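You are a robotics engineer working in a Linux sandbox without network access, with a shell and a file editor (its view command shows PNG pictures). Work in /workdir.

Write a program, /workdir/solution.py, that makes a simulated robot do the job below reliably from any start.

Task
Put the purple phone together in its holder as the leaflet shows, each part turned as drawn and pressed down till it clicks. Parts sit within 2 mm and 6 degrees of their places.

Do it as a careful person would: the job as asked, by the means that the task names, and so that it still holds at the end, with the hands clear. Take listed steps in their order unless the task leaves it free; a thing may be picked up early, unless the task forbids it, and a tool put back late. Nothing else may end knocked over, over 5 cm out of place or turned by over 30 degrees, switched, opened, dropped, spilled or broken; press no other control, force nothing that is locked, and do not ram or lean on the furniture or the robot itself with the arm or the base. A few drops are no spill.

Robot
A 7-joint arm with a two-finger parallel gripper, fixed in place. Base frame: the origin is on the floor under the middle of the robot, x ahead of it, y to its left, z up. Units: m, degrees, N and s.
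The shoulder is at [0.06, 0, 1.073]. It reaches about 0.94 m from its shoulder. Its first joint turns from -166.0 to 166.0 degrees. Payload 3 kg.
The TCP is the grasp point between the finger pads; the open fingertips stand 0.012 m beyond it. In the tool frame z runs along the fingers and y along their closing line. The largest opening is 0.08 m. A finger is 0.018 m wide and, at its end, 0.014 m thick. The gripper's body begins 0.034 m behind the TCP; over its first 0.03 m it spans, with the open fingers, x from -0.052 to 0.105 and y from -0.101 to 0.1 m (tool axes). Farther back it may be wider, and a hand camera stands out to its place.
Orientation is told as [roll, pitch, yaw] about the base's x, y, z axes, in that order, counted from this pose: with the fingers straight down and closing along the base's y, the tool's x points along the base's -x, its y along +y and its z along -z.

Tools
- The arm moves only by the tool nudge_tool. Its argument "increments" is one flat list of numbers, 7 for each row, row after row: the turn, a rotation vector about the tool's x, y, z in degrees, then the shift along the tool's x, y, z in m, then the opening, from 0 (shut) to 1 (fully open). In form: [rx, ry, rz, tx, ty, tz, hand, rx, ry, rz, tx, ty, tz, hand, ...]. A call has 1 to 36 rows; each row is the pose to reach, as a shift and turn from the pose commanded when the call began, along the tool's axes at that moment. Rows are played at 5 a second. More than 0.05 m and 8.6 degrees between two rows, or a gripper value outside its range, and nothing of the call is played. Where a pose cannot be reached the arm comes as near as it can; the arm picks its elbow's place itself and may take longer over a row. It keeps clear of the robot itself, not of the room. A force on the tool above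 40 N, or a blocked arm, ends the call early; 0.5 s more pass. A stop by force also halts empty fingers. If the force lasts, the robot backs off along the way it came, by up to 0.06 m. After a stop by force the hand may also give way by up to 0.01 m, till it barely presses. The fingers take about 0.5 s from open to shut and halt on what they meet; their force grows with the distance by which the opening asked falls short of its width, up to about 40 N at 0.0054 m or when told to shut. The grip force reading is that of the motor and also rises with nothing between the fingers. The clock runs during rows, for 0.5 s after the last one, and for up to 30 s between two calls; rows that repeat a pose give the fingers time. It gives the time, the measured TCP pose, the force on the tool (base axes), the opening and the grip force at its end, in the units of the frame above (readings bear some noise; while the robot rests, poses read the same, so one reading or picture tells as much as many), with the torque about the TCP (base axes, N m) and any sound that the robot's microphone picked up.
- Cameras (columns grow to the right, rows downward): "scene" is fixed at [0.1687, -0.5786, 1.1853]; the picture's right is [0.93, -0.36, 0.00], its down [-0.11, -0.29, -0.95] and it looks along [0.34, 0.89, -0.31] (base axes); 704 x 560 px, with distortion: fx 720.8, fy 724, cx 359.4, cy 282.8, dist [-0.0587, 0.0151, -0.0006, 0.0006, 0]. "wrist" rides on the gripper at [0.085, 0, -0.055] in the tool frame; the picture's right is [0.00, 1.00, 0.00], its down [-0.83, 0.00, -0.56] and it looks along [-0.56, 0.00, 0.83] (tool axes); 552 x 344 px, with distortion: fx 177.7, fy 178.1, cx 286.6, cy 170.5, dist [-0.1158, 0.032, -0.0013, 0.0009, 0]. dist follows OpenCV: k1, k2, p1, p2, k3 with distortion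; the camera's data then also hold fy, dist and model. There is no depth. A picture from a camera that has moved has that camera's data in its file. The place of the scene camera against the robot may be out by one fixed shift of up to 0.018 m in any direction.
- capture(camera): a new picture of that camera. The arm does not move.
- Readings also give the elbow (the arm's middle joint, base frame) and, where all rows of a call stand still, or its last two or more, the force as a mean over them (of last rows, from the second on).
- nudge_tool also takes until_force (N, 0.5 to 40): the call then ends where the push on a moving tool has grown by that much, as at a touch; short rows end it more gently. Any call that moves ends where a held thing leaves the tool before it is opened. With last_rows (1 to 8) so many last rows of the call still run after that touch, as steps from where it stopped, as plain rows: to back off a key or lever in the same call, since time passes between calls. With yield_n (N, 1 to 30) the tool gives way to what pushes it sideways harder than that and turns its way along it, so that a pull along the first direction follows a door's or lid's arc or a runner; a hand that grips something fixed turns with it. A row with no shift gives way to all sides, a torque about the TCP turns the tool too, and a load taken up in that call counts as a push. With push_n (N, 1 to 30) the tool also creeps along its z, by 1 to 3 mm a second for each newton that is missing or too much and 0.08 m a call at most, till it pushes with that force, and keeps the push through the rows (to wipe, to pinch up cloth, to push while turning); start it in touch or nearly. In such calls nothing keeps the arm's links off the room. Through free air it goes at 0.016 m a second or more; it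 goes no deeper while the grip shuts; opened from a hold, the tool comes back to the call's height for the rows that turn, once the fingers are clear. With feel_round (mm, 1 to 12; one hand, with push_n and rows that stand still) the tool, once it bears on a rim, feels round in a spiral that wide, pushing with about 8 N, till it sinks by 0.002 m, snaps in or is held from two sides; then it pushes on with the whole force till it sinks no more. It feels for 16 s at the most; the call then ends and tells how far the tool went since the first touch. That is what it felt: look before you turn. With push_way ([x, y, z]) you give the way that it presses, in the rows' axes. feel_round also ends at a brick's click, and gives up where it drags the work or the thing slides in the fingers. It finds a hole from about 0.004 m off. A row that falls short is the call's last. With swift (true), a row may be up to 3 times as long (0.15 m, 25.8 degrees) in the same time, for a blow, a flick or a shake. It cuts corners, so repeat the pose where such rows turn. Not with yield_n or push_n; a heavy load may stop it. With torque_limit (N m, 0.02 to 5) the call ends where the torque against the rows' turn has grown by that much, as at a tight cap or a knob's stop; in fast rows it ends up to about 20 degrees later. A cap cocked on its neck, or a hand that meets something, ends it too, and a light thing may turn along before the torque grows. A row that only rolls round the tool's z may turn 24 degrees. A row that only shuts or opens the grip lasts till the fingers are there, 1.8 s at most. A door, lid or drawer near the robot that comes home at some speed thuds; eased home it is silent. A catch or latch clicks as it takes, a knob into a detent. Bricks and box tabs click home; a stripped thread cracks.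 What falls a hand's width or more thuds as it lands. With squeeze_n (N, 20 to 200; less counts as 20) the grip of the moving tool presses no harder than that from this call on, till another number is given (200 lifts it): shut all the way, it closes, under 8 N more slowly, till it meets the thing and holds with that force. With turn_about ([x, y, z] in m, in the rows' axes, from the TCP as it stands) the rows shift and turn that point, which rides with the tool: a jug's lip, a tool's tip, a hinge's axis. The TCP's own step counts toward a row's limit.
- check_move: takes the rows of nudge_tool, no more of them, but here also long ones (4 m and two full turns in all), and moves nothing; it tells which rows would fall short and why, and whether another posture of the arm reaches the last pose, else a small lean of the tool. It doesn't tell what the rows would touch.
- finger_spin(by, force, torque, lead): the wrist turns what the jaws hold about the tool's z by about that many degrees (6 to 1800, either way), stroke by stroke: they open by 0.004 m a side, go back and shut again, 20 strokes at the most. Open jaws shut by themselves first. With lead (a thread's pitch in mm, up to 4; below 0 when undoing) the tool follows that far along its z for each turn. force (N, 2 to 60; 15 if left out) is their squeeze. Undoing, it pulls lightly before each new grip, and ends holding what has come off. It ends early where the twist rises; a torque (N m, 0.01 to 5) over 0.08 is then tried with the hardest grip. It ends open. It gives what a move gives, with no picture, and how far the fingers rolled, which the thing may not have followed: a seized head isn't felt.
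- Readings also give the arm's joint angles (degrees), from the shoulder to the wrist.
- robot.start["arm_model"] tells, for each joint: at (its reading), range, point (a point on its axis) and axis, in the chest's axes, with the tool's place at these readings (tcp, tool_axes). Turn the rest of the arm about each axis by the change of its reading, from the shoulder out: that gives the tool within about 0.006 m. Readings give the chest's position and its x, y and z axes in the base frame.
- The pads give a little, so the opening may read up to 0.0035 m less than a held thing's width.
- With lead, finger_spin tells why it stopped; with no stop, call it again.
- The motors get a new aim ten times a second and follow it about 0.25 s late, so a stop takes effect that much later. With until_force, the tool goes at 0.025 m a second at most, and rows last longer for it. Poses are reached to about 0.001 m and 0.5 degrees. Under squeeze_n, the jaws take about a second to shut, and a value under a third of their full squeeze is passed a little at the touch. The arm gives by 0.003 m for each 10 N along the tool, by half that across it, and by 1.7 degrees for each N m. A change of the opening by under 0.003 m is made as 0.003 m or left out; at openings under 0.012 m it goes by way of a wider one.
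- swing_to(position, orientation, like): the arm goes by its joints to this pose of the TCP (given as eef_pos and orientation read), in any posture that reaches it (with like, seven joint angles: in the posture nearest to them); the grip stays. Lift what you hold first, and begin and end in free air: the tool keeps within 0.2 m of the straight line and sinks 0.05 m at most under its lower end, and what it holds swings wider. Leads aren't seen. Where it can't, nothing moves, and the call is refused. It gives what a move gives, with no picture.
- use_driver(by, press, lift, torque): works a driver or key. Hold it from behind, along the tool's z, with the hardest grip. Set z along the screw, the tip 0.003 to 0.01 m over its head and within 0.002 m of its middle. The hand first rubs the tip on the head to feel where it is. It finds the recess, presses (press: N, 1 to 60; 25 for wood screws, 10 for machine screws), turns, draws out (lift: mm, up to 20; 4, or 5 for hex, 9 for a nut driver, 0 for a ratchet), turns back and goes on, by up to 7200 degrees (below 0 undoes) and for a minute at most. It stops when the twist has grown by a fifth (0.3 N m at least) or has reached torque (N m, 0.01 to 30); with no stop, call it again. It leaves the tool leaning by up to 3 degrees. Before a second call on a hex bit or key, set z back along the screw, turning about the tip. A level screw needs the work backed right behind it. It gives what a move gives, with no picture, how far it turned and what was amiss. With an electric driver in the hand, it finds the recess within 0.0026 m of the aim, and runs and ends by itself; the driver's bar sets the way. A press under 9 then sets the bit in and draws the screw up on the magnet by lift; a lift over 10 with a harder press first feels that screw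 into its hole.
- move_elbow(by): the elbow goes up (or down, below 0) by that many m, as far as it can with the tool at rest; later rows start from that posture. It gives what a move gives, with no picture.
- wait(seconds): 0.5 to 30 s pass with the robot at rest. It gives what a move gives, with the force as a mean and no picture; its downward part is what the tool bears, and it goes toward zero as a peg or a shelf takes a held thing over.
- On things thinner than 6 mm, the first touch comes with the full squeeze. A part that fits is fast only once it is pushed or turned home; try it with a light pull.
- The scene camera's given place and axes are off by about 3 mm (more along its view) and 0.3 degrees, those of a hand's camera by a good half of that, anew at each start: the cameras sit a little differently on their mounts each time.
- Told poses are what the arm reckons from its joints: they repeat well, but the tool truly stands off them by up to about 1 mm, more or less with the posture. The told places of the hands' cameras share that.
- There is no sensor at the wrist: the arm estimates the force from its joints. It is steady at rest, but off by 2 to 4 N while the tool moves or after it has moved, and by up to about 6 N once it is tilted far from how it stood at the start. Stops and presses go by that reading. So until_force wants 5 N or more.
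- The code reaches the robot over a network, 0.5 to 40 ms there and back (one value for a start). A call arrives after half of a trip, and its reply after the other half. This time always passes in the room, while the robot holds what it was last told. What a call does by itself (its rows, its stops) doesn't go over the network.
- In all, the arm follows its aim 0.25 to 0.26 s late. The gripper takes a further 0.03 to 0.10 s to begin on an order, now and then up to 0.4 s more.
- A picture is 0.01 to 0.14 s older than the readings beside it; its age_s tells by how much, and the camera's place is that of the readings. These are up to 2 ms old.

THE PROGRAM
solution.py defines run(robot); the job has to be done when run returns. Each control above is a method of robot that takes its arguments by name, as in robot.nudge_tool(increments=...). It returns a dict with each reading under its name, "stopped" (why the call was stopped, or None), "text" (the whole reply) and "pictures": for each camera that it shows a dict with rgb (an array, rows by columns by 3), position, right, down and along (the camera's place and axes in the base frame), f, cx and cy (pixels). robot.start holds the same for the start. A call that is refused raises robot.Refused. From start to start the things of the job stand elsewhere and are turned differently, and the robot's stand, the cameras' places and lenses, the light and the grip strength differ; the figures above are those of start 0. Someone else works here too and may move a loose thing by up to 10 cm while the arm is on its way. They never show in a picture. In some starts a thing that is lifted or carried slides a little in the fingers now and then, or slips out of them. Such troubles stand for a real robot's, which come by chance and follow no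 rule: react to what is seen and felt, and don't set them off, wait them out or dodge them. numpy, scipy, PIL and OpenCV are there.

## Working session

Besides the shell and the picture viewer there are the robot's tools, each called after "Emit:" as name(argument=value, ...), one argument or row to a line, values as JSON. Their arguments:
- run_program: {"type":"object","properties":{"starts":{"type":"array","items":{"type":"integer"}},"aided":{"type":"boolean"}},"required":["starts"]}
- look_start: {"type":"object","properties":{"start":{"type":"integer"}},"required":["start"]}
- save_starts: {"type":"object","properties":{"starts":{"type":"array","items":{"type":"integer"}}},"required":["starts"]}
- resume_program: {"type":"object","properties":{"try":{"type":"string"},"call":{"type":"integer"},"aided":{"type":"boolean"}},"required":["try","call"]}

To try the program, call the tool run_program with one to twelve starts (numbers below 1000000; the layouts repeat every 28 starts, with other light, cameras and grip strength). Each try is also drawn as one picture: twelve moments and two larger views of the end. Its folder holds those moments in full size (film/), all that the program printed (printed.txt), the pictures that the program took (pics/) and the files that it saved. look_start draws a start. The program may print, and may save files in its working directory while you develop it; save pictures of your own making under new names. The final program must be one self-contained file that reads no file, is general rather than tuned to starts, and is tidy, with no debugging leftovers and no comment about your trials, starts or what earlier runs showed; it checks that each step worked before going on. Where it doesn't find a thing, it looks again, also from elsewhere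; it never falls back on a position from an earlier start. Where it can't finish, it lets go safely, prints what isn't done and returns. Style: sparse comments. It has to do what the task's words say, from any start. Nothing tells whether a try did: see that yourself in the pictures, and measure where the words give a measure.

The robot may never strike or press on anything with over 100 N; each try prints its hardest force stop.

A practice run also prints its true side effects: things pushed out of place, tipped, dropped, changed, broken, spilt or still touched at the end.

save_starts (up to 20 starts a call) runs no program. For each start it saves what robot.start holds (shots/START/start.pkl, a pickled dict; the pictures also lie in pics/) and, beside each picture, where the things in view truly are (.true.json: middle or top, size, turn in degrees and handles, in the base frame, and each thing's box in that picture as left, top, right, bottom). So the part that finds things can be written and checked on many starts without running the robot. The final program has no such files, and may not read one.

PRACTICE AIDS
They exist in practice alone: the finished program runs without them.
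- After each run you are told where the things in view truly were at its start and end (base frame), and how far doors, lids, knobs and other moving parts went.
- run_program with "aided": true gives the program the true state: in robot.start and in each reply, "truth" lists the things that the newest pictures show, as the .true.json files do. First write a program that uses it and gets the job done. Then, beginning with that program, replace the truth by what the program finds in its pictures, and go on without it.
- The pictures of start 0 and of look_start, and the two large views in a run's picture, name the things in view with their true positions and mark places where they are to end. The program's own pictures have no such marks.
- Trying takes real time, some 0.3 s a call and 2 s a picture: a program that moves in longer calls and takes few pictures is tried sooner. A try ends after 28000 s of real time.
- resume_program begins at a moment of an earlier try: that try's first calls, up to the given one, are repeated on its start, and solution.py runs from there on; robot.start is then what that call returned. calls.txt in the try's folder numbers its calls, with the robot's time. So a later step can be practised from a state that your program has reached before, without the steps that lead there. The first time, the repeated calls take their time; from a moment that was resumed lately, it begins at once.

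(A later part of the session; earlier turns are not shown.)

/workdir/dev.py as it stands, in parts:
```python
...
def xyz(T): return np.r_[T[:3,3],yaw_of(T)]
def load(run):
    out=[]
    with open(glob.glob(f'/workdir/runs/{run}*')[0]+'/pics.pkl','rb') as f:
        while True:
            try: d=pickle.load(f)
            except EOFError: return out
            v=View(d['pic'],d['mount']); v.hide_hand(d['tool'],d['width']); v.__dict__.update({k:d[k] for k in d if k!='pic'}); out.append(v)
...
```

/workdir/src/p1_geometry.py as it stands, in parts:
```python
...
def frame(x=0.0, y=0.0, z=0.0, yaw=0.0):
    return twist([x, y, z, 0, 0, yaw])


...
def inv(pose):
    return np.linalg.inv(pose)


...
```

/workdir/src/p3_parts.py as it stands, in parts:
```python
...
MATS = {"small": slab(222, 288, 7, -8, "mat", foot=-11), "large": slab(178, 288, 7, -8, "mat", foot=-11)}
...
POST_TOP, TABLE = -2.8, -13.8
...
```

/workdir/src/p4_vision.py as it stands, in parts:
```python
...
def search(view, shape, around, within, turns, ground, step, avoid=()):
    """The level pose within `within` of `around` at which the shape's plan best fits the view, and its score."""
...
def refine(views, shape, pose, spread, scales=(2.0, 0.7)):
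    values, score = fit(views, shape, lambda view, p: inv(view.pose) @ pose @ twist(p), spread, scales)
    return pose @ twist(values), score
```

```bash
cd /workdir && cat src/dev_tail.py; cat src/p2*.py; cat dev.py
```

```text
import pickle, time, sys
np.set_printoptions(precision=2, suppress=True, linewidth=200)
LOG = open('log.txt', 'w'); T0 = time.time(); TRUTH = {}; INJECT = {}
def log(*a): print(f"{time.time()-T0:4.0f}", *[round(float(x), 2) if isinstance(x, (float, np.floating)) else x for x in a], flush=True, file=LOG)
def xyz(T): return np.r_[T[:3, 3], yaw_of(T)]
def keep(job, picture):
    tag = job.left[0].name + " " + sys._getframe(2).f_code.co_name if job.left else "end"
    with open("pics.pkl", "ab") as f: pickle.dump(dict(tag=tag, pic=picture, tool=job.arm.pose, width=job.arm.width, mount=job.mount, phone=job.phone, mats=dict(job.mats), truth=TRUTH.get("now"), t=time.time()-T0), f)
def truth(job, part, pose):
    t = [t for t in TRUTH.get("now") or [] if t["name"].endswith(part.name)]
    return "T<%.1f %.1f %.1f y%.0f t%d>" % (*apply(inv(levelled(pose)), np.array(t[0]["centre"]) * 1000), wrap(t[0]["yaw"] - yaw_of(pose)), t[0]["tilt"]) if t else "T<>"
class Spy:
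    def __init__(s, r): s.r = r; s.start = r.start; s.Refused = r.Refused
    def __getattr__(s, k):
        def call(**kw):
            share = INJECT.pop("drop", None) if k == "nudge_tool" else None
            if share is not None:
                rows = np.reshape(kw["increments"], (-1, 7)); n = int(share * (len(rows) - 1))
                rows[n:, 6] = min((INJECT["width"] + 4) / 80, 1); kw["increments"] = [float(x) for x in rows[:n + 3].ravel()]
            o = getattr(s.r, k)(**kw)
            if share is not None: o = dict(o, stopped="INJECTED: the held thing left the tool")
            t = o.get("truth"); TRUTH["now"] = t["things"] if isinstance(t, dict) and "things" in t else t
            return o
        return call
_run = run
def run(robot): _run(Spy(robot))
# ---------------------------------------------------------------- the kit
# A shape is a list of rounded boxes (x, y, length, width, radius, foot, top, colour), lowest first.

def slab(length, width, radius, top, colour, x=0, y=0, foot=0):
    return x, y, length, width, radius, foot, top, colour


def mark(x, y, length, width, z, colour, radius=0.2):
    return x, y, length, width, radius, z, z, colour


def disc(x, y, diameter, z, colour):
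    return mark(x, y, diameter, diameter, z, colour, diameter / 2)


def camera_module(size, colour):
    return [slab(size, size, 0.6, 3, "black"), mark(0, 0, size - 0.3, size - 0.3, 3, colour),
            slab(0.78 * size, 0.78 * size, 0.39 * size, 3.6, "lens", foot=3), disc(0, 0, 0.56 * size, 3.7, "glass")]


def shield(length, width, holes):
    return [slab(length, width, 0.6, 2.15, "steel")] + [disc(x, y, 1, 2.15, "black") for x, y in holes]


def fence(x, y, length, width):
    return [slab(length - 2.5, 0.9, 0.1, 2.6, "tin", x, y + side * width / 2, 1.3) for side in (-1, 1)] + \
        [slab(0.9, width - 2.5, 0.1, 2.6, "tin", x + side * length / 2, y, 1.3) for side in (-1, 1)]


def card_reader(x, width):
    return [slab(13, width, 0.3, 2.8, "chip", x, -21, 1.3)] + \
        [mark(x + i * 3.5, -21 + j * 2, 2.3, 1.3, 2.8, "gold") for i in (-1, 0, 1) for j in (-1, 1)]


CORNERS = [(i, j) for i in (-1, 1) for j in (-1, 1)]
SCREWS = [disc(93 * i, 43 * j, size, -6.85, colour) for size, colour in ((7.8, "silver"), (3.3, "black"))
          for i, j in CORNERS]
HOLDER = [slab(202.5, 102.5, 6, -7.8, "slate", foot=-13.8), disc(-84.5, 0, 12, -7.8, "red"),
          mark(0, -45.7, 55, 5, -7.8, "tin"), *SCREWS, slab(126, 50, 2, 0, "chip", foot=-7.8),
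          *[slab(22, 6, 0.3, 3.1, "steel", 59.1 * i, 36.4 * j, -7.8) for i, j in CORNERS],
          *[slab(6, 22, 0.3, 3.1, "steel", 73.3 * i, 22 * j, -7.8) for i, j in CORNERS]]
CHASSIS_MARKS = [mark(-43, 15.85, 16, 20, 1.85, "yellow", 0.5), mark(9, 8.85, 72, 34, 1.85, "black"),
                 mark(-6, -21.1, 32, 8, 1.85, "pink", 1)]
BOARD_MARKS = [mark(-39, 17, 10.5, 12.5, 1.4, "chip"), mark(-11, -21, 23.5, 5.4, 1.4, "chip"),
               mark(-39, -3, 8, 8, 1.4, "black"), mark(-39, -19, 10, 10, 1.4, "black"),
               mark(-39, -3, 5.5, 5.5, 1.4, "gold"), mark(-39, -19, 5.5, 5.5, 1.4, "gold"),
               mark(47.5, -21.1, 2.7, 8.1, 1.4, "gold"), *card_reader(15.5, 10), *card_reader(34, 9),
               *fence(-39, 17, 18.6, 20.6), *fence(-39, -3, 11.6, 11.6), *fence(-39, -19, 13.6, 13.6),
               *fence(-11, -21, 31.6, 13.6)]
SHAPES = {
    "chassis": [slab(140, 66, 9, 3.6, "silver"), *CHASSIS_MARKS, mark(-61.5, 15.7, 8.6, 7.6, 2, "grey"),
                mark(-61.5, 0, 6.6, 12.6, 2, "grey"), mark(-61.5, -16, 7.6, 7.6, 2, "grey"),
                disc(57.5, 23.6, 7.6, 2, "grey"), mark(57.9, 8.2, 13.6, 14.6, 2, "grey"),
                mark(57.5, -14.8, 13.6, 24.2, 2, "grey")],
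    "port board": [slab(15, 25.5, 0.5, 1.3, "green"), mark(-4, -6.3, 2.7, 8.2, 1.5, "gold"),
                   slab(7, 8.8, 0.8, 4.3, "steel", 4, 6.2, 1.3)],
    "logic board": [slab(22, 58, 0.5, 1.3, "teal", x=-39), slab(100, 16, 0.5, 1.3, "teal", y=-21), *BOARD_MARKS],
    "headphone module": [slab(10, 9, 1, 4, "white"), mark(3.15, 0, 2.5, 6.9, 4, "orange")],
    "ear speaker": [slab(7.9, 13.9, 1.5, 3.9, "black"), mark(0, 0, 4.6, 10.5, 4, "steel", 2.2)],
    "selfie camera": camera_module(8.9, "blue"),
    "coin motor": [slab(9, 9, 4.5, 4, "steel"), disc(0, 0, 6.4, 4.1, "red")],
    "speaker block": [slab(14.9, 15.9, 2, 4.9, "black"), mark(0, 0, 10.1, 12.1, 5, "copper", 3),
                      mark(0, 0, 5.9, 7.9, 5, "chip", 1.8)],
    "square shield": shield(17, 19, [(5 * i, 4.75 * j) for i in (-1, 0, 1) for j in (-1, 1)]),
    "zoom camera": camera_module(9.9, "brass"),
    "wide camera": camera_module(12, "steel"),
    "memory card": [slab(15, 11, 0.8, 0.7, "red"), mark(-5, 0, 4, 9.6, 0.7, "white")],
    "micro sim": [slab(15, 12, 0.8, 0.7, "yellow"), mark(-4.9, 0, 3.5, 10.1, 0.7, "navy")],
    "long shield": shield(30, 12, [(4.6 * (i - 2.5), 3 * j) for i in range(6) for j in (-1, 1)]),
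    "link board": [slab(15, 11, 0.5, 2.3, "black"), mark(0, 0, 14.8, 10.7, 2.3, "steel"),
                   mark(0, 0, 6.3, 10.4, 2.3, "orange")],
    "pouch battery": [slab(75.6, 37.6, 1.5, 4, "black"), mark(-32, 0, 9.8, 34.4, 4, "yellow", 1),
                      mark(5.1, 0, 62.4, 34.4, 4, "white", 1)],
    "antenna cover": [slab(7.6, 2.2, 0.3, 4.5, "grey", y=-24), slab(7.6, 2.2, 0.3, 4.5, "grey", y=24),
                      slab(7.6, 50, 0.6, 5.7, "tin", foot=4.5),
                      *[mark(x * s, y * s, length, width, 5.7, "brass") for s in (-1, 1)
                        for x, y, length, width in ((0, 20.9, 5.2, 1.3), (2, 14.5, 1.3, 14), (-2, 12, 1.3, 19))]],
    "charging coil": [slab(75.6, 37.6, 0.5, 0.85, "black"), mark(-26.9, 0, 20.4, 12.5, 0.9, "orange"),
                      disc(5.1, 0, 35.1, 0.9, "copper"), disc(5.1, 0, 12.7, 0.9, "black")],
    "back shell": [slab(140.2, 66.1, 9, 5.2, "purple"), mark(28, 0, 29, 4, 5.2, "lilac"),
                   disc(-43, -3, 9.4, 4.9, "mat"), disc(-43, -19, 9.4, 4.9, "mat")],
    "camera bezel": [slab(17, 33, 3.5, 2.1, "steel"), mark(0, 0, 16.2, 32.3, 2.1, "black", 3),
                     *[disc(0, y, size, 2.1, colour) for size, colour in ((11.2, "silver"), (9, "black"), (4.4, "navy"))
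                       for y in (-8, 8)]],
}
import pickle,json,time,glob,sys
for f in sorted(glob.glob('/workdir/src/p[0-9]*.py')): exec(compile(open(f).read(),f,'exec'))
np.set_printoptions(precision=2,suppress=True,linewidth=170)
def xyz(T): return np.r_[T[:3,3],yaw_of(T)]
def load(run):
    out=[]
    with open(glob.glob(f'/workdir/runs/{run}*')[0]+'/pics.pkl','rb') as f:
        while True:
            try: d=pickle.load(f)
            except EOFError: return out
            v=View(d['pic'],d['mount']); v.hide_hand(d['tool'],d['width']); v.__dict__.update({k:d[k] for k in d if k!='pic'}); out.append(v)
def outline(im,v,shape,pose,z,off=(0,0),col=(255,0,255)):
    for x,y,a,b,r,foot,top,_ in shape:
        t=np.radians(np.arange(0,360,15)+7.5); pts=np.c_[x+np.sign(np.cos(t))*(a/2-r)+r*np.cos(t),y+np.sign(np.sin(t))*(b/2-r)+r*np.sin(t),t*0+top]
        pts=np.concatenate([np.linspace(p,q,4) for p,q in zip(pts,np.roll(pts,-1,0))])
        uv=(v.pixels(apply(inv(v.pose)@pose,pts))-off+.5)*z-.5; cv2.polylines(im,[np.int32(uv*16)],True,col,1,cv2.LINE_AA,4)
def tile(v,crop=(0,0,552,344),z=1.5,over=(),label=None):
    im=cv2.resize(v.rgb[crop[1]:crop[3],crop[0]:crop[2]],None,fx=z,fy=z,interpolation=cv2.INTER_CUBIC); im=(255*np.clip(im/255,0,1)**(1/1.5)).astype(np.uint8).copy()
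    for shape,pose in over: outline(im,v,shape,pose,z,crop[:2])
    cv2.putText(im,label or v.tag,(4,14),0,0.5,(255,255,0),1); return im
def sheet(ims,n=2,out='tmp/sheet.png'):
    ims=list(ims)
    while len(ims)%n: ims.append(ims[0]*0)
    cv2.imwrite(out,np.vstack([np.hstack(ims[k:k+n]) for k in range(0,len(ims),n)])[...,::-1])
PART={p.name:p for p in STEPS}
```

Emit:
run_program(
  starts=[1,4,6],
  aided=true,
)

```text
start 1: the program ran to its end; ended at 505 s after 319 calls; force stops 1, the hardest at 40 N; side effects: none; picture: runs/036_start1/film.png
truly, at the start (base frame, m): phone chassis middle [0.473, 0.525, 0.755], turned -95.0 degrees; logic board middle [0.567, 0.516, 0.753], turned -95.0 degrees; port board middle [0.652, 0.129, 0.753], turned -86.0 degrees; selfie camera middle [0.656, 0.076, 0.753], turned -86.0 degrees; ear speaker middle [0.66, 0.022, 0.753], turned -86.0 degrees; headphone module middle [0.665, -0.032, 0.753], turned -86.0 degrees; speaker block middle [0.602, 0.126, 0.754], turned -86.0 degrees; coin motor middle [0.606, 0.072, 0.753], turned -86.0 degrees; wide camera middle [0.611, 0.018, 0.753], turned -86.0 degrees; zoom camera middle [0.615, -0.036, 0.753], turned -86.0 degrees; square shield middle [0.55, 0.121, 0.752], turned -86.0 degrees; long shield middle [0.555, 0.068, 0.752], turned -86.0 degrees; micro sim middle [0.559, 0.014, 0.751], turned -86.0 degrees; memory card middle [0.563, -0.04, 0.751], turned -86.0 degrees; link board middle [0.499, 0.117, 0.752], turned -86.0 degrees; pouch battery middle [0.716, 0.107, 0.753], turned -86.0 degrees
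truly, at the end (base frame, m): phone chassis middle [0.62, 0.31, 0.759], turned -92.0 degrees; logic board middle [0.594, 0.392, 0.747], turned -104.0 degrees; port board middle [0.638, 0.17, 0.742], turned -88.0 degrees; selfie camera middle [0.656, 0.076, 0.753], turned -86.0 degrees; ear speaker middle [0.66, 0.022, 0.753], turned -86.0 degrees; headphone module middle [0.665, -0.032, 0.753], turned -86.0 degrees; speaker block middle [0.602, 0.126, 0.754], turned -86.0 degrees; coin motor middle [0.606, 0.072, 0.753], turned -86.0 degrees; wide camera middle [0.611, 0.018, 0.753], turned -86.0 degrees; zoom camera middle [0.615, -0.036, 0.753], turned -86.0 degrees; square shield middle [0.55, 0.121, 0.752], turned -86.0 degrees; long shield middle [0.555, 0.068, 0.752], turned -86.0 degrees; micro sim middle [0.559, 0.014, 0.751], turned -86.0 degrees; memory card middle [0.563, -0.04, 0.751], turned -86.0 degrees; link board middle [0.499, 0.117, 0.752], turned -86.0 degrees; pouch battery middle [0.716, 0.107, 0.753], turned -86.0 degrees
Stopped: there is no room for the fingers beside the logic board. Not fitted: logic board, headphone module, ear speaker, selfie camera, coin motor, speaker block, square shield, zoom camera, wide camera, memory card, micro sim, long shield, link board, pouch battery, antenna cover, charging coil, back shell, camera bezel.

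start 4: the program ran to its end; ended at 94 s after 64 calls; force stops 0; side effects: none; picture: runs/036_start4/film.png
truly, at the start (base frame, m): phone chassis middle [-0.002, 0.665, 0.755], turned -37.0 degrees; logic board middle [0.054, 0.74, 0.753], turned -37.0 degrees; port board middle [0.342, 0.496, 0.753], turned -57.0 degrees; selfie camera middle [0.371, 0.451, 0.753], turned -57.0 degrees; ear speaker middle [0.4, 0.406, 0.753], turned -57.0 degrees; headphone module middle [0.43, 0.36, 0.753], turned -57.0 degrees; speaker block middle [0.3, 0.469, 0.754], turned -57.0 degrees; coin motor middle [0.329, 0.424, 0.753], turned -57.0 degrees; wide camera middle [0.358, 0.378, 0.753], turned -57.0 degrees; zoom camera middle [0.388, 0.333, 0.753], turned -57.0 degrees; square shield middle [0.256, 0.441, 0.752], turned -57.0 degrees; long shield middle [0.285, 0.395, 0.752], turned -57.0 degrees; micro sim middle [0.315, 0.35, 0.751], turned -57.0 degrees; memory card middle [0.344, 0.305, 0.751], turned -57.0 degrees; link board middle [0.212, 0.412, 0.752], turned -57.0 degrees; pouch battery middle [0.408, 0.507, 0.753], turned -57.0 degrees
truly, at the end (base frame, m): phone chassis middle [0.157, 0.612, 0.761], turned -42.0 degrees; logic board middle [0.054, 0.74, 0.753], turned -37.0 degrees; port board middle [0.342, 0.496, 0.753], turned -57.0 degrees; selfie camera middle [0.371, 0.451, 0.753], turned -57.0 degrees; ear speaker middle [0.4, 0.406, 0.753], turned -57.0 degrees; headphone module middle [0.43, 0.36, 0.753], turned -57.0 degrees; speaker block middle [0.3, 0.469, 0.754], turned -57.0 degrees; coin motor middle [0.329, 0.424, 0.753], turned -57.0 degrees; wide camera middle [0.358, 0.378, 0.753], turned -57.0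 degrees; zoom camera middle [0.388, 0.333, 0.753], turned -57.0 degrees; square shield middle [0.256, 0.441, 0.752], turned -57.0 degrees; long shield middle [0.285, 0.395, 0.752], turned -57.0 degrees; micro sim middle [0.315, 0.35, 0.751], turned -57.0 degrees; memory card middle [0.344, 0.305, 0.751], turned -57.0 degrees; link board middle [0.212, 0.412, 0.752], turned -57.0 degrees; pouch battery middle [0.408, 0.507, 0.753], turned -57.0 degrees
Stopped: the mat with the large parts was not found. Not fitted: chassis, port board, logic board, headphone module, ear speaker, selfie camera, coin motor, speaker block, square shield, zoom camera, wide camera, memory card, micro sim, long shield, link board, pouch battery, antenna cover, charging coil, back shell, camera bezel.

start 6: the program ran to its end; ended at 499 s after 311 calls; force stops 1, the hardest at 40 N; side effects: none; picture: runs/036_start6/film.png
truly, at the start (base frame, m): phone chassis middle [0.02, 0.676, 0.755], turned -45.0 degrees; logic board middle [0.087, 0.742, 0.753], turned -45.0 degrees; port board middle [0.379, 0.507, 0.753], turned -45.0 degrees; selfie camera middle [0.417, 0.469, 0.753], turned -45.0 degrees; ear speaker middle [0.455, 0.431, 0.753], turned -45.0 degrees; headphone module middle [0.494, 0.393, 0.753], turned -45.0 degrees; speaker block middle [0.344, 0.471, 0.754], turned -45.0 degrees; coin motor middle [0.382, 0.433, 0.753], turned -45.0 degrees; wide camera middle [0.42, 0.395, 0.753], turned -45.0 degrees; zoom camera middle [0.459, 0.357, 0.753], turned -45.0 degrees; square shield middle [0.307, 0.434, 0.752], turned -45.0 degrees; long shield middle [0.345, 0.396, 0.752], turned -45.0 degrees; micro sim middle [0.384, 0.358, 0.751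], turned -45.0 degrees; memory card middle [0.422, 0.32, 0.751], turned -45.0 degrees; link board middle [0.27, 0.397, 0.752], turned -45.0 degrees; pouch battery middle [0.442, 0.532, 0.753], turned -45.0 degrees
truly, at the end (base frame, m): phone chassis middle [0.258, 0.626, 0.758], turned -45.0 degrees; logic board middle [0.104, 0.733, 0.753], turned -44.0 degrees; port board middle [0.311, 0.558, 0.748], turned -33.0 degrees; selfie camera middle [0.417, 0.469, 0.753], turned -45.0 degrees; ear speaker middle [0.455, 0.431, 0.753], turned -45.0 degrees; headphone module middle [0.494, 0.393, 0.753], turned -45.0 degrees; speaker block middle [0.344, 0.471, 0.754], turned -45.0 degrees; coin motor middle [0.382, 0.433, 0.753], turned -45.0 degrees; wide camera middle [0.42, 0.395, 0.753], turned -45.0 degrees; zoom camera middle [0.459, 0.357, 0.753], turned -45.0 degrees; square shield middle [0.307, 0.434, 0.752], turned -45.0 degrees; long shield middle [0.345, 0.396, 0.752], turned -45.0 degrees; micro sim middle [0.384, 0.358, 0.751], turned -45.0 degrees; memory card middle [0.422, 0.32, 0.751], turned -45.0 degrees; link board middle [0.27, 0.397, 0.752], turned -45.0 degrees; pouch battery middle [0.442, 0.532, 0.753], turned -45.0 degrees
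Stopped: there is no room for the fingers beside the logic board. Not fitted: logic board, headphone module, ear speaker, selfie camera, coin motor, speaker block, square shield, zoom camera, wide camera, memory card, micro sim, long shield, link board, pouch battery, antenna cover, charging coil, back shell, camera bezel.
```

```bash
cd /workdir && for s in 1 4 6; do echo == $s; cut -c1-190 runs/036_start$s/log.txt | head -90; done
```

```text
== 1
   2 survey [618.  310.5 754.  -90. ] 0.76
  38 calibrated [624.32 310.05 754.18 -90.07] [-0.12  5.41  0.    0.    0.    0.04 -0.4   2.75 -0.87 -0.36 -0.11 -0.07] 0.58
  43 small [267.   -9.   -2.8   4. ] 0.77
  44 large [-206.   -57.    -2.8   -6. ] 0.81
  44 chassis
  46   search [-1.29  1.29  0.   -0.  ] 0.83
  47   refine [-1.82  1.39  0.28 -0.12] 0.42 T<0.7 0.4 3.3 y1 t0>
  48    settle 1 [-0.13  0.09 -0.02 -0.1   0.2   0.13] 0.58
  48   gripped 66 65.7 71.0 T<0.7 0.4 3.6 y1 t0>
  49    >> INJECTED: the held thing left the tool None [] [-0.3, 1.3, 0.0] [9.2, 50.7, 37.5, 101.1, -43.1, 43.1, -17.4]
  49   TROUBLE INJECTED: the held thing left the tool T<-199.8 -140.6 0.8 y-5 t0>
  52 small [267.74  -8.86  -2.8    4.38] 0.77
  53 large [-203.9   -47.93   -2.8    -3.39] 0.72
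  57   sighted [-199.66 -141.87   -5.     -7.5 ] 0.75 slate T<-0.3 1.3 5.8 y3 t0>
  60   close [-199.66 -141.87   -5.     -3.5 ] 0.76 slate
  65   fitted [-199.79 -141.36   -2.63   -5.34] 0.86 0.46 T<-0.1 0.8 3.4 y0 t0>
  65   free grip [   0.01    0.05   -3.49 -180.  ] 66 False True 3.0
  67    >> stopped in row 5: the force on the tool passed its limit at  None [] [0.2, -0.3, 1.2] [17.5, 54.9, 37.0, 95.8, -44.2, 44.8, -9.1]
  67   TROUBLE stopped in row 5: the force on the tool passed its limit at 40 N (the readings are from after the stop); the commanded pose is now the measured one T<-199.8 -140.6 0.8 y-5 t0>
  68   search [11.61 -2.58  0.   -0.  ] 0.81
  70 small [267.9   -9.05  -2.8    4.34] 0.78
  71 large [-203.75  -49.57   -2.8    -3.1 ] 0.72
  75   sighted [-202.36 -141.12   -8.     -5.34] 0.76 mat T<2.5 0.8 8.8 y0 t0>
  78   close [-199.28 -141.41   -5.     -5.34] 0.76 slate
  82   fitted [-199.9  -141.31   -2.7    -5.35] 0.65 0.46 T<0.1 0.8 3.5 y0 t0>
  82   free grip [   0.     0.    -0.1 -180. ] 66 True True 3.0
  84    settle 2 [-0.07  0.06  0.58 -0.   -0.1  -0.21] -0.79
  87   gripped 66 65.6 70.8 T<0.1 0.8 3.5 y0 t1>
  88   held 65.5 T<0.8 0.9 3.6 y0 t0>
  90    settle 5 [-0.21  0.22 -0.01  0.3   0.    0.05] -0.63
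  90   release 65.5 [-0.21 -0.16  1.41 -0.05]
  91   placed T<0.1 0.7 3.8 y0 t0>
  94   press False 1.0/0 -0.2/0 -0.7/2 -0.6/3 -0.6/5 -0.7/7 -0.8/11
  97 phone [0.38 0.09 0.15 0.   0.   0.06] 0.65 -0.8
  97 port board
  98   search [-0.5  0.   0.  -0. ] 0.74
  99   refine [-0.29 -0.27  0.47 -0.38] 0.59 T<0.6 0.6 1.1 y0 t0>
 101    settle 2 [-0.21 -0.13 -0.42  0.    0.    0.11] 0.87
 102   gripped 25.5 24.8 25.7 T<-0.4 0.7 1.6 y-1 t0>
 102    >> INJECTED: the held thing left the tool None [] [0.8, 0.7, -1.2] [-15.2, 45.1, 37.7, 111.6, -44.4, 38.8, -39.7]
 102   TROUBLE INJECTED: the held thing left the tool T<139.7 13.6 -12.2 y2 t0>
 104 small [267.34  -9.34  -2.8    4.31] 0.77
 106 large [-205.35  -56.66   -2.8    -5.39] 0.83
 109   sighted [ 48.81 -15.2  -13.8    3.16] 0.8 table T<92.3 23.8 1.6 y-1 t0>
 112   close [ 54.78 -14.37 -13.8    1.63] 0.65 table
 115   fitted [ 56.9  -14.94  -0.81   0.22] 3.2 0.3 T<82.9 28.2 -11.4 y2 t0>
 115   TROUBLE there is no room for the fingers beside the port board T<139.7 13.6 -12.2 y2 t0>
 116 small [267.52  -9.4   -2.8    4.31] 0.77
 118 large [-204.81  -56.87   -2.8    -5.45] 0.83
 121   sighted [  47.91  -15.21  -13.8  -179.37] 0.8 table T<-92.1 -27.8 1.6 y-179 t0>
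 125   close [ 54.9  -13.64 -13.8  179.1 ] 0.65 table
 128   fitted [  55.67  -15.23  -10.52 -178.3 ] 4.79 0.07 T<-84.8 -26.3 -1.7 y-180 t0>
 128   sighted [ 58.72 -15.99   3.    -4.15] 0.67 silver T<78.6 35.4 -15.2 y6 t0>
 131   close [ 53.81 -14.64 -13.8   -1.62] 0.65 table
 134   fitted [ 57.01 -14.87  -1.66  -0.12] 3.53 0.26 T<82.6 28.7 -10.5 y2 t0>
 134   TROUBLE there is no room for the fingers beside the port board T<139.7 13.6 -12.2 y2 t0>
 135 small [267.31  -9.31  -2.8    4.27] 0.77
 137 large [-204.86  -56.79   -2.8    -5.44] 0.83
 140   sighted [ 48.82 -16.1  -13.8   -4.15] 0.79 table T<88.5 36.2 1.6 y6 t0>
 144   close [ 54.99 -14.04 -13.8   -1.62] 0.65 table
 146   fitted [ 56.87 -14.77  -2.5    0.11] 3.28 0.26 T<82.8 28.2 -9.7 y2 t0>
 146   TROUBLE there is no room for the fingers beside the port board T<139.7 13.6 -12.2 y2 t0>
 147   GIVEUP there is no room for the fingers beside the port board
 147 logic board
 148   search [-2.89  0.96  0.   -0.  ] 0.49
 148   refine [-2.03  0.99  0.31 -0.1 ] 0.47 T<0.4 1.1 1.3 y1 t0>
 150    settle 2 [-0.03  0.48  0.12  0.4  -0.3   0.37] 0.76
 151   gripped 16 15.1 16.4 T<0.5 0.1 1.5 y-0 t0>
 152    >> INJECTED: the held thing left the tool None [] [-0.5, 1.5, -0.4] [5.9, 44.1, 26.9, 106.0, -31.6, 36.8, -37.4]
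 152   TROUBLE INJECTED: the held thing left the tool T<-82.3 -30.4 -7.2 y-14 t4>
 154 small [267.46  -9.4   -2.8    4.29] 0.78
 156 large [-204.88  -59.67   -2.8    -5.42] 0.76
 159   sighted [ -5.73  20.24   3.   179.68] 0.61 silver T<76.3 51.1 -10.2 y166 t4>
 162   close [ -4.57  20.23   3.   179.68] 0.59 silver
 166   fitted [  -4.92   20.89    3.22 -179.84] 0.6 0.14 T<77.5 51.1 -10.4 y166 t4>
 166   sighted [ 25.13  25.85 -13.8  179.68] 0.6 table T<107.1 56.9 6.6 y166 t4>
 170   close [  37.82   21.15    3.   -176.32] 0.46 silver
 176   fitted [  41.77   21.27    9.26 -176.64] 13.24 0.01 T<126.9 44.3 -16.4 y163 t4>
 179   sighted [-197.46  -50.27   -8.     -4.32] 0.55 mat T<113.3 28.5 0.8 y-10 t4>
 183   close [-198.62  -50.18   -8.     -4.32] 0.53 mat
 187   fitted [-197.81  -51.25   -6.37   -5.17] 3.17 0.08 T<113.1 31.1 -0.8 y-9 t4>
 187   sighted [-199.39  -50.26  -13.8    -4.32] 0.54 table T<115.2 28.6 6.6 y-10 t4>
 190   sighted [ -3.55  18.97   3.   179.68] 0.58 silver T<78.5 49.8 -10.2 y166 t4>
 190   sighted [ -7.35  28.62 -13.8  179.68] 0.57 table T<74.6 59.5 6.6 y166 t4>
 193   sighted [-197.93  -49.95   -8.     -4.32] 0.65 mat T<113.8 28.2 0.8 y-10 t4>
 193   sighted [-201.8   -51.85  -13.8    -4.32] 0.61 table T<117.5 30.4 6.6 y-10 t4>
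 196   sighted [ 76.65  -2.03 -13.8   87.68] 0.53 table T<-34.8 157.7 6.6 y-102 t4>
 200   close [ 70.14   8.65 -13.8  -92.32] 0.43 table
 204   fitted [ 69.83   6.72 -14.88 -93.48] 5.36 0.01 T<46.3 -149.6 7.7 y79 t4>
 204   sighted [84.36 -2.07  3.   91.68] 0.5 silver T<-23.5 167.4 -10.2 y-106 t4>
== 4
   2 survey [221.11 589.95 754.   -46.5 ] 0.69
  33 calibrated [222.48 590.93 754.88 -45.1 ] [ 0.3   1.06  0.    0.    0.    0.01 -0.91  0.92  0.81 -0.14  0.04 -0.01] 0.58
  38 small [225.  -39.   -2.8 -12. ] 0.77
  40 large [-227.   -12.    -2.8    8. ] 0.79
  40 chassis
  41   search [-1.29  0.    0.    0.  ] 0.83
  42   refine [-1.44  0.85  0.08 -0.18] 0.44 T<0.4 -0.1 2.8 y-0 t0>
  44    settle 3 [ 0.47 -0.06 -0.02 -0.4  -0.3  -0.02] 0.3
  44   gripped 66 65.6 70.4 T<0.4 -0.1 2.9 y-0 t0>
  45    >> INJECTED: the held thing left the tool None [] [-0.2, 0.2, 1.1] [37.0, 46.6, 38.4, 109.1, -43.3, 40.3, -33.6]
  45   TROUBLE INJECTED: the held thing left the tool T<-61.1 -31.5 6.1 y3 t0>
  48 small [223.68 -41.17  -2.8  -12.27] 0.78
  50 large [-224.2   -11.33   -2.8     8.56] 0.53
  52 large [-224.2   -11.33   -2.8     8.56] 0.56
  52   TROUBLE the mat with the large parts was not found T<-61.1 -31.5 6.1 y3 t0>
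  54 small [224.61 -38.63  -2.8  -12.23] 0.78
  56 large [-224.2   -11.33   -2.8     8.56] 0.53
  57 large [-224.2   -11.33   -2.8     8.56] 0.56
  57   TROUBLE the mat with the large parts was not found T<-61.1 -31.5 6.1 y3 t0>
  60 small [223.98 -38.39  -2.8  -12.22] 0.78
  61 large [-224.2   -11.33   -2.8     8.56] 0.53
  64 large [-224.2   -11.33   -2.8     8.56] 0.57
  64   TROUBLE the mat with the large parts was not found T<-61.1 -31.5 6.1 y3 t0>
  64   GIVEUP the mat with the large parts was not found
== 6
   2 survey [257.16 623.91 754.   -45.  ] 0.77
  42 calibrated [258.58 625.49 754.2  -45.05] [-1.27  0.83  0.    0.    0.   -0.07  0.28  0.78 -4.71  0.09  0.03  0.11] 0.6
  47 small [252.  -42.   -2.8   0. ] 0.79
  49 large [-203.   -39.    -2.8    0. ] 0.82
  49 chassis
  50   search [-1.29  2.58  0.   -0.  ] 0.84
  51   refine [-1.26  2.87 -0.14 -0.01] 0.4 T<-0.8 -0.5 3.7 y-0 t0>
  52    settle 1 [-0.33  0.17  0.1  -0.2   0.3   0.02] 1.57
  52   gripped 66 65.6 71.0 T<-0.1 0.2 3.6 y-0 t0>
  54    >> INJECTED: the held thing left the tool None [] [1.0, 0.2, 0.7] [63.3, 47.1, 24.7, 98.7, -28.1, 40.7, -32.4]
  54   TROUBLE INJECTED: the held thing left the tool T<-185.9 -120.4 0.8 y0 t0>
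  56 small [253.13 -42.18  -2.8    0.25] 0.79
  58 large [-199.54  -29.49   -2.8     4.18] 0.68
  61   sighted [-186.43 -120.42   -5.      0.27] 0.75 slate T<0.5 0.0 5.8 y-0 t0>
  65   close [-186.43 -120.42   -8.      0.27] 0.76 mat
  69   fitted [-185.51 -120.     -3.09    0.14] 0.27 0.4 T<-0.4 -0.4 3.9 y-0 t0>
  70   free grip [ -0.01   0.01  -3.14 180.  ] 66 False True 3.0
  71    >> stopped in row 4: the force on the tool passed its limit at  None [] [1.7, 0.0, 1.3] [69.7, 50.9, 24.3, 94.7, -29.4, 40.8, -26.5]
  71   TROUBLE stopped in row 4: the force on the tool passed its limit at 40 N (the readings are from after the stop); the commanded pose is now the measured one T<-185.9 -120.4 0.8 y0 t0>
  72   search [11.61  1.29  0.   -0.  ] 0.74
  74 small [253.5  -42.46  -2.8    0.28] 0.79
  76 large [-199.42  -27.72   -2.8     2.43] 0.68
  79   sighted [-188.09 -120.01   -8.      0.14] 0.77 mat T<2.2 -0.4 8.8 y-0 t0>
  83   close [-186.54 -120.01   -8.      0.14] 0.77 mat
  87   fitted [-185.3  -119.88   -3.22    0.13] 0.76 0.46 T<-0.6 -0.5 4.0 y-0 t0>
  88   free grip [ -0.     0.05  -3.43 180.  ] 66 False True 3.0
  89    settle 1 [ 0.23 -0.74 -3.46 -0.4   0.   -0.12] 7.39
  90   gripped 66 65.6 71.3 T<-0.6 -0.5 4.0 y-0 t0>
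  91   held 65.6 T<-1.0 0.3 3.5 y0 t0>
  95    settle 8 [ 0.21  0.05 -0.38  0.2  -0.1  -0.03] -1.04
  95   release 65.6 [ 0.19 -0.    1.78  0.03]
  95   placed T<-0.8 -0.1 3.8 y0 t0>
  99   press False 1.1/0 0.3/-0 -0.2/1 -0.5/2 -0.6/5 -0.6/5 -0.7/7 -1.0/11
 101 phone [ 0.06  0.02  0.13  0.    0.   -0.09] 0.61 -1.03
 101 port board
 102   search [0. 1. 0. 0.] 0.77
 103   refine [ 0.51  0.73  0.04 -0.84] 0.59 T<-0.7 0.1 1.6 y1 t0>
 109    settle 1 [ 0.09  0.05 -0.4  -0.2  -0.1   0.14] 0.6
 109   gripped 25.5 24.6 25.7 T<-0.7 0.1 2.6 y-0 t4>
 110    >> INJECTED: the held thing left the tool None [] [0.5, -0.6, 0.6] [44.2, 41.3, 23.8, 109.7, -27.8, 34.9, -48.5]
 110   TROUBLE INJECTED: the held thing left the tool T<84.8 -10.5 -6.2 y12 t0>
 112 small [253.35 -41.62  -2.8    0.33] 0.78
 114 large [-202.34  -39.45   -2.8     0.55] 0.84
 117   sighted [ 86.03 -10.27  -5.     9.81] 0.79 slate T<-1.3 0.0 -1.2 y2 t0>
 121   close [ 85.62 -10.85  -5.    12.34] 0.82 slate
 123   fitted [ 85.32 -10.63  -7.71  11.46] 3.12 0.47 T<-0.5 0.3 1.5 y1 t0>
 123   TROUBLE there is no room for the fingers beside the port board T<84.8 -10.5 -6.2 y12 t0>
 125 small [253.39 -41.72  -2.8    0.37] 0.78
 126 large [-202.4   -38.76   -2.8     0.28] 0.83
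 129   sighted [ 86.03 -11.17  -5.    17.12] 0.79 slate T<-1.0 1.0 -1.2 y-5 t0>
 133   close [ 85.88 -10.69  -5.    15.59] 0.83 slate
 135   fitted [ 85.46 -10.64  -7.77  11.08] 1.69 0.47 T<-0.7 0.3 1.6 y1 t0>
 135   TROUBLE there is no room for the fingers beside the port board T<84.8 -10.5 -6.2 y12 t0>
 137 small [253.11 -42.04  -2.8    0.35] 0.79
 139 large [-202.72  -39.07   -2.8     0.27] 0.83
 142   sighted [ 86.03 -11.17  -5.    17.12] 0.79 slate T<-1.0 1.0 -1.2 y-5 t0>
 145   close [ 85.88 -10.69  -5.    15.59] 0.82 slate
 148   fitted [ 85.15 -10.63  -7.8   11.78] 3.82 0.44 T<-0.4 0.2 1.6 y0 t0>
 148   TROUBLE there is no room for the fingers beside the port board T<84.8 -10.5 -6.2 y12 t0>
 148   GIVEUP there is no room for the fingers beside the port board
 148 logic board
 149   search [-1.93  3.85  0.   -0.  ] 0.51
 150   refine [-1.77  4.3   0.08  1.37] 0.52 T<-0.8 -0.5 1.5 y1 t0>
 153    settle 8 [ 0.22  0.13 -0.2  -0.2   0.   -0.3 ] -0.04
 153   gripped 16 15.1 16.2 T<-0.8 -0.5 1.6 y1 t1>
 154    >> INJECTED: the held thing left the tool None [] [-1.0, 0.3, -1.1] [72.8, 47.1, 11.0, 93.8, -12.4, 40.3, -46.4]
 154   TROUBLE INJECTED: the held thing left the tool T<-185.3 -33.8 -1.2 y1 t1>
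 156 small [253.26 -41.93  -2.8    0.35] 0.79
 158 large [-202.48  -38.85   -2.8     0.26] 0.79
 161   sighted [-53.79 -25.88 -13.8    1.04] 0.53 table T<-131.6 -5.5 12.6 y0 t1>
 165   close [-56.15 -23.61 -13.8    1.04] 0.5 table
 170   fitted [-53.93 -22.79 -13.12   0.17] 0.44 0.16 T<-131.4 -10.6 11.9 y1 t1>
 170   sighted [-190.46  -34.13   -8.      1.04] 0.49 mat T<5.2 0.3 6.8 y0 t1>
 174   close [-188.13  -35.25   -8.      1.04] 0.41 mat
 178   fitted [-184.52  -33.87   -4.34    1.49] 3.43 0.31 T<-0.8 0.1 3.1 y-0 t1>
 182   sighted [-185.18  -32.02   -8.      1.04] 0.58 mat T<-0.2 -1.7 6.8 y0 t1>
 182   sighted [-213.1   -86.48  -13.8     1.04] 0.46 table T<28.7 52.2 12.6 y0 t1>
 185   close [-216.63  -83.08   -8.      1.04] 0.44 mat
 189   fitted [-215.71  -84.06   -6.52    0.37] 2.73 0.06 T<30.7 50.1 5.3 y1 t1>
 192   sighted [-53.53 -24.25 -13.8    1.04] 0.56 table T<-131.9 -7.1 12.6 y0 t1>
 192   sighted [-190.16  -34.43   -8.      1.04] 0.54 mat T<4.9 0.6 6.8 y0 t1>
 195   sighted [ -4.97  26.57 -13.8  177.04] 0.58 table T<177.0 69.6 12.6 y-176 t1>
 199   close [  -4.11   20.74    3.   -178.96] 0.55 silver
 203   fitted [  -4.19   21.29    4.   -179.45] 3.75 0.07 T<181.6 53.3 -5.2 y-179 t1>
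 203   sighted [ -4.83  18.87   3.   177.04] 0.58 silver T<177.5 61.9 -4.2 y-176 t1>
 203   TROUBLE there is no room for the fingers beside the logic board T<-185.3 -33.8 -1.2 y1 t1>
 205 small [253.31 -42.1   -2.8    0.35] 0.79
 207 large [-202.35  -38.96   -2.8     0.26] 0.79
 210   sighted [-53.83 -23.95 -13.8    1.04] 0.54 table T<-131.6 -7.4 12.6 y0 t1>
 214   close [-56.14 -23.99 -13.8    1.04] 0.51 table
```

```bash
cd /workdir
cat > tmp/a.py <<'E'
from dev import *
for r in ('036_start1','036_start6'):
    vs=load(r); last=None
    for v in vs:
        if 'large' in v.mats:
            k=np.r_[xyz(inv(v.phone)@v.mats['large']),xyz(inv(v.phone)@v.mats['small'])]
            if last is None or np.abs(k-last).max()>.3: print(r,round(v.t),v.tag,k)
            last=k
        if v.t>160: break
E
PYTHONPATH=. python3 tmp/a.py; grep -h "left the\|leaves\|slip" runs/03[12]*/log.txt | head -20; ls runs/031* | head -20
```

```text
 231    >> stopped in row 3: the held thing left the tool; the commanded pose is now the measured one snap [] [-3.5, 46.5, 27.7, 103.5, -32.8, 38.1, -46.9]
 279    >> stopped in row 4: the held thing left the tool; the commanded pose is now the measured one None [] [0.2, 43.9, 28.9, 108.9, -34.6, 35.9, -39.2]
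 392    >> stopped in row 2: the held thing left the tool; the commanded pose is now the measured one None [] [-25.4, 21.5, 25.9, 150.2, -41.0, 13.8, -50.5]
 102    >> stopped in row 7: the held thing left the tool; the commanded pose is now the measured one None [] [51.4, 48.1, 22.1, 94.6, -24.7, 42.3, -48.5]
 218    >> stopped in row 9: the held thing left the tool; the commanded pose is now the measured one None [] [66.7, 36.9, 7.4, 111.5, -8.5, 32.4, 36.7]
 457    >> stopped in row 4: the held thing left the tool; the commanded pose is now the measured one None [] [41.1, 40.3, 24.8, 110.4, -28.4, 35.3, -46.9]
 250    >> stopped in row 1: the held thing left the tool; the commanded pose is now the measured one None [] [16.9, 30.5, 23.3, 128.5, -27.8, 25.7, -69.6]
 264    >> stopped in row 1: the held thing left the tool; the commanded pose is now the measured one None [] [40.0, 44.0, 25.9, 104.5, -28.4, 37.7, -52.5]
 300    >> stopped in row 1: the held thing left the tool; the commanded pose is now the measured one None [] [53.2, 39.3, 10.1, 107.7, -11.4, 34.0, 25.7]
 304    >> stopped in row 3: the held thing left the tool; the commanded pose is now the measured one None [] [28.2, 50.4, 25.1, 91.7, -27.8, 44.3, -66.7]
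runs/031_start10:
calls.txt
film
film.png
log.txt
pics
pics.pkl
printed.txt
solution.py

runs/031_start11:
calls.txt
film
film.png
log.txt
pics
pics.pkl
printed.txt
solution.py
Traceback (most recent call last):
  File "/workdir/tmp/a.py", line 1, in <module>
    from dev import *
  File "/workdir/dev.py", line 2, in <module>
    for f in sorted(glob.glob('/workdir/src/p[0-9]*.py')): exec(compile(open(f).read(),f,'exec'))
                                                           ~~~~^^^^^^^^^^^^^^^^^^^^^^^^^^^^^^^^^^
  File "/workdir/src/p1_geometry.py", line 4, in <module>
    import cv2
ModuleNotFoundError: No module named 'cv2'
```

View /workdir/runs/036_start1/film.png

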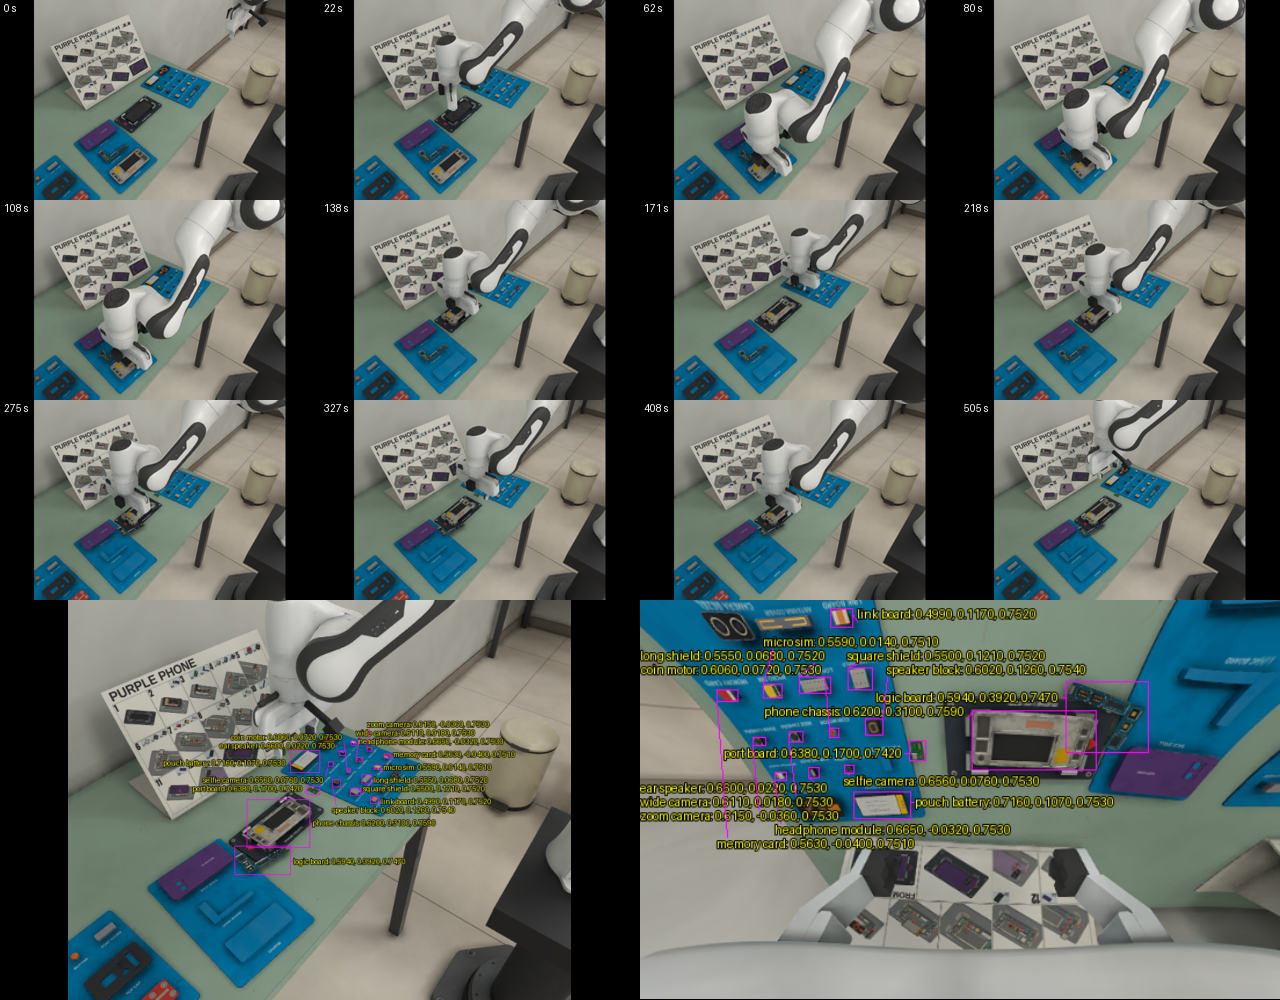

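```bash
cd /workdir && echo $PYTHONPATH && cp tmp/a.py a.py && python3 a.py
```

```text
036_start1 46 chassis find_on_post [-205.03  -59.87   -2.8    -5.39  264.97  -12.08   -2.8     4.38]
036_start1 55 chassis hunt [-203.22  -43.6    -2.8    -5.1   265.13  -12.27   -2.8     4.34]
036_start1 73 chassis hunt [-205.2   -59.76   -2.8    -5.34  264.97  -12.2    -2.8     4.36]
036_start1 98 port board find_on_post [-205.64  -59.65   -2.8    -5.39  264.58  -12.55   -2.8     4.31]
036_start1 107 port board hunt [-205.1   -59.85   -2.8    -5.45  264.76  -12.61   -2.8     4.31]
036_start1 157 logic board hunt [-205.22  -59.86   -2.8    -5.45  264.58  -12.74   -2.8     4.32]
036_start6 50 chassis find_on_post [-202.5   -41.5    -2.8     0.18  250.15  -45.19   -2.8     0.25]
036_start6 57 chassis find_mat [-202.5   -41.5    -2.8     0.18  250.51  -45.47   -2.8     0.28]
036_start6 59 chassis hunt [-202.42  -27.75   -2.8     0.43  250.51  -45.47   -2.8     0.28]
036_start6 75 chassis find_mat [-202.42  -27.75   -2.8     0.43  250.36  -45.02   -2.8     0.24]
036_start6 78 chassis hunt [-202.46  -24.1    -2.8     0.46  250.36  -45.02   -2.8     0.24]
036_start6 102 port board find_on_post [-202.48  -24.45   -2.8     0.55  250.37  -44.64   -2.8     0.33]
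036_start6 115 port board hunt [-202.38  -41.76   -2.8     0.28  250.41  -44.74   -2.8     0.37]
036_start6 126 port board find_mat [-202.38  -41.76   -2.8     0.28  250.12  -45.06   -2.8     0.35]
036_start6 128 port board hunt [-202.71  -42.07   -2.8     0.27  250.12  -45.06   -2.8     0.35]
```

```bash
cd /workdir && cat > a.py <<'E'
from dev import *
for r in ('036_start1','036_start4','036_start6'):
    vs=[v for v in load(r) if 'find_mat' in v.tag and v.t<130]
    for v in vs[::2]:
        out=[]
        for name in MATS:
            around=v.phone@frame(240 if name=='small' else -230,-30,POST_TOP)
            p,s=search(v,[MATS[name]],around,110,np.arange(-20,21,2),'table',3)
            q,s2=refine([v],[MATS[name]],p,[5,5,0,0,0,3])
            out+=[xyz(inv(v.phone)@p)[[0,1,3]],round(s,2),xyz(inv(v.phone)@q)[[0,1,3]],round(s2,2)]
        print(r,round(v.t),*out)
E
python3 a.py
```

```text
036_start1 42 [267. -45.   4.] 0.45 [267.59 -45.26   4.36] 0.15 [-203.  -24.   -4.] 0.36 [-201.93  -23.65   -5.24] 0.22
036_start1 51 [267. -45.   4.] 0.45 [267.7  -44.91   4.31] 0.14 [-206.  -60.   -6.] 0.34 [-205.03  -59.85   -5.34] 0.67
036_start1 69 [267. -45.   4.] 0.45 [267.58 -45.26   4.34] 0.14 [-206.  -60.   -6.] 0.34 [-205.07  -59.81   -5.34] 0.66
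036_start1 103 [267. -45.   4.] 0.45 [267.34 -45.12   4.21] 0.13 [-206.  -60.   -6.] 0.53 [-205.49  -59.86   -5.42] 0.77
036_start1 116 [267. -48.   4.] 0.45 [267.23 -48.49   4.26] 0.15 [-206.  -60.   -6.] 0.53 [-205.34  -59.74   -5.43] 0.77
036_start4 37 [219. -45. -12.] 0.44 [220.1  -43.48 -12.26] 0.54 [-230.   27.    8.] 0.38 [-230.64   32.46    8.45] 0.27
036_start4 47 [213. -75. -12.] 0.44 [213.01 -77.96 -12.4 ] 0.16 [-224.  -18.    8.] 0.54 [-223.47  -14.94    8.6 ] 0.56
036_start4 51 [207. -75. -14.] 0.4 [211.31 -81.36 -12.4 ] 0.2 [-224.  -15.    8.] 0.55 [-223.88  -14.44    8.36] 0.71
036_start4 55 [219. -45. -12.] 0.44 [219.74 -43.67 -12.24] 0.54 [-224.  -15.    8.] 0.54 [-223.73  -14.71    8.57] 0.57
036_start4 59 [216. -69. -12.] 0.44 [214.39 -71.5  -12.44] 0.12 [-224.  -15.    8.] 0.54 [-223.85  -14.38    8.58] 0.56
036_start4 62 [207. -75. -14.] 0.4 [211.09 -81.94 -12.39] 0.2 [-224.  -15.    8.] 0.56 [-223.91  -14.83    8.39] 0.72
036_start6 46 [249. -45.   0.] 0.5 [250.14 -45.23   0.25] 0.6 [-203.  -42.    0.] 0.4 [-202.44  -41.49    0.19] 0.73
036_start6 55 [249. -45.   0.] 0.5 [250.51 -45.48   0.28] 0.61 [-203.  -42.    0.] 0.39 [-202.08  -41.88    0.22] 0.63
036_start6 74 [249. -45.   0.] 0.5 [250.35 -45.02   0.24] 0.61 [-203.  -42.    0.] 0.4 [-202.24  -41.61    0.23] 0.63
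036_start6 112 [249. -45.   0.] 0.5 [250.41 -44.75   0.37] 0.59 [-203.  -42.    0.] 0.59 [-202.64  -41.78    0.32] 0.79
036_start6 124 [249. -45.   0.] 0.51 [250.14 -45.12   0.31] 0.61 [-203.  -45.    0.] 0.59 [-202.72  -42.16    0.26] 0.78
```

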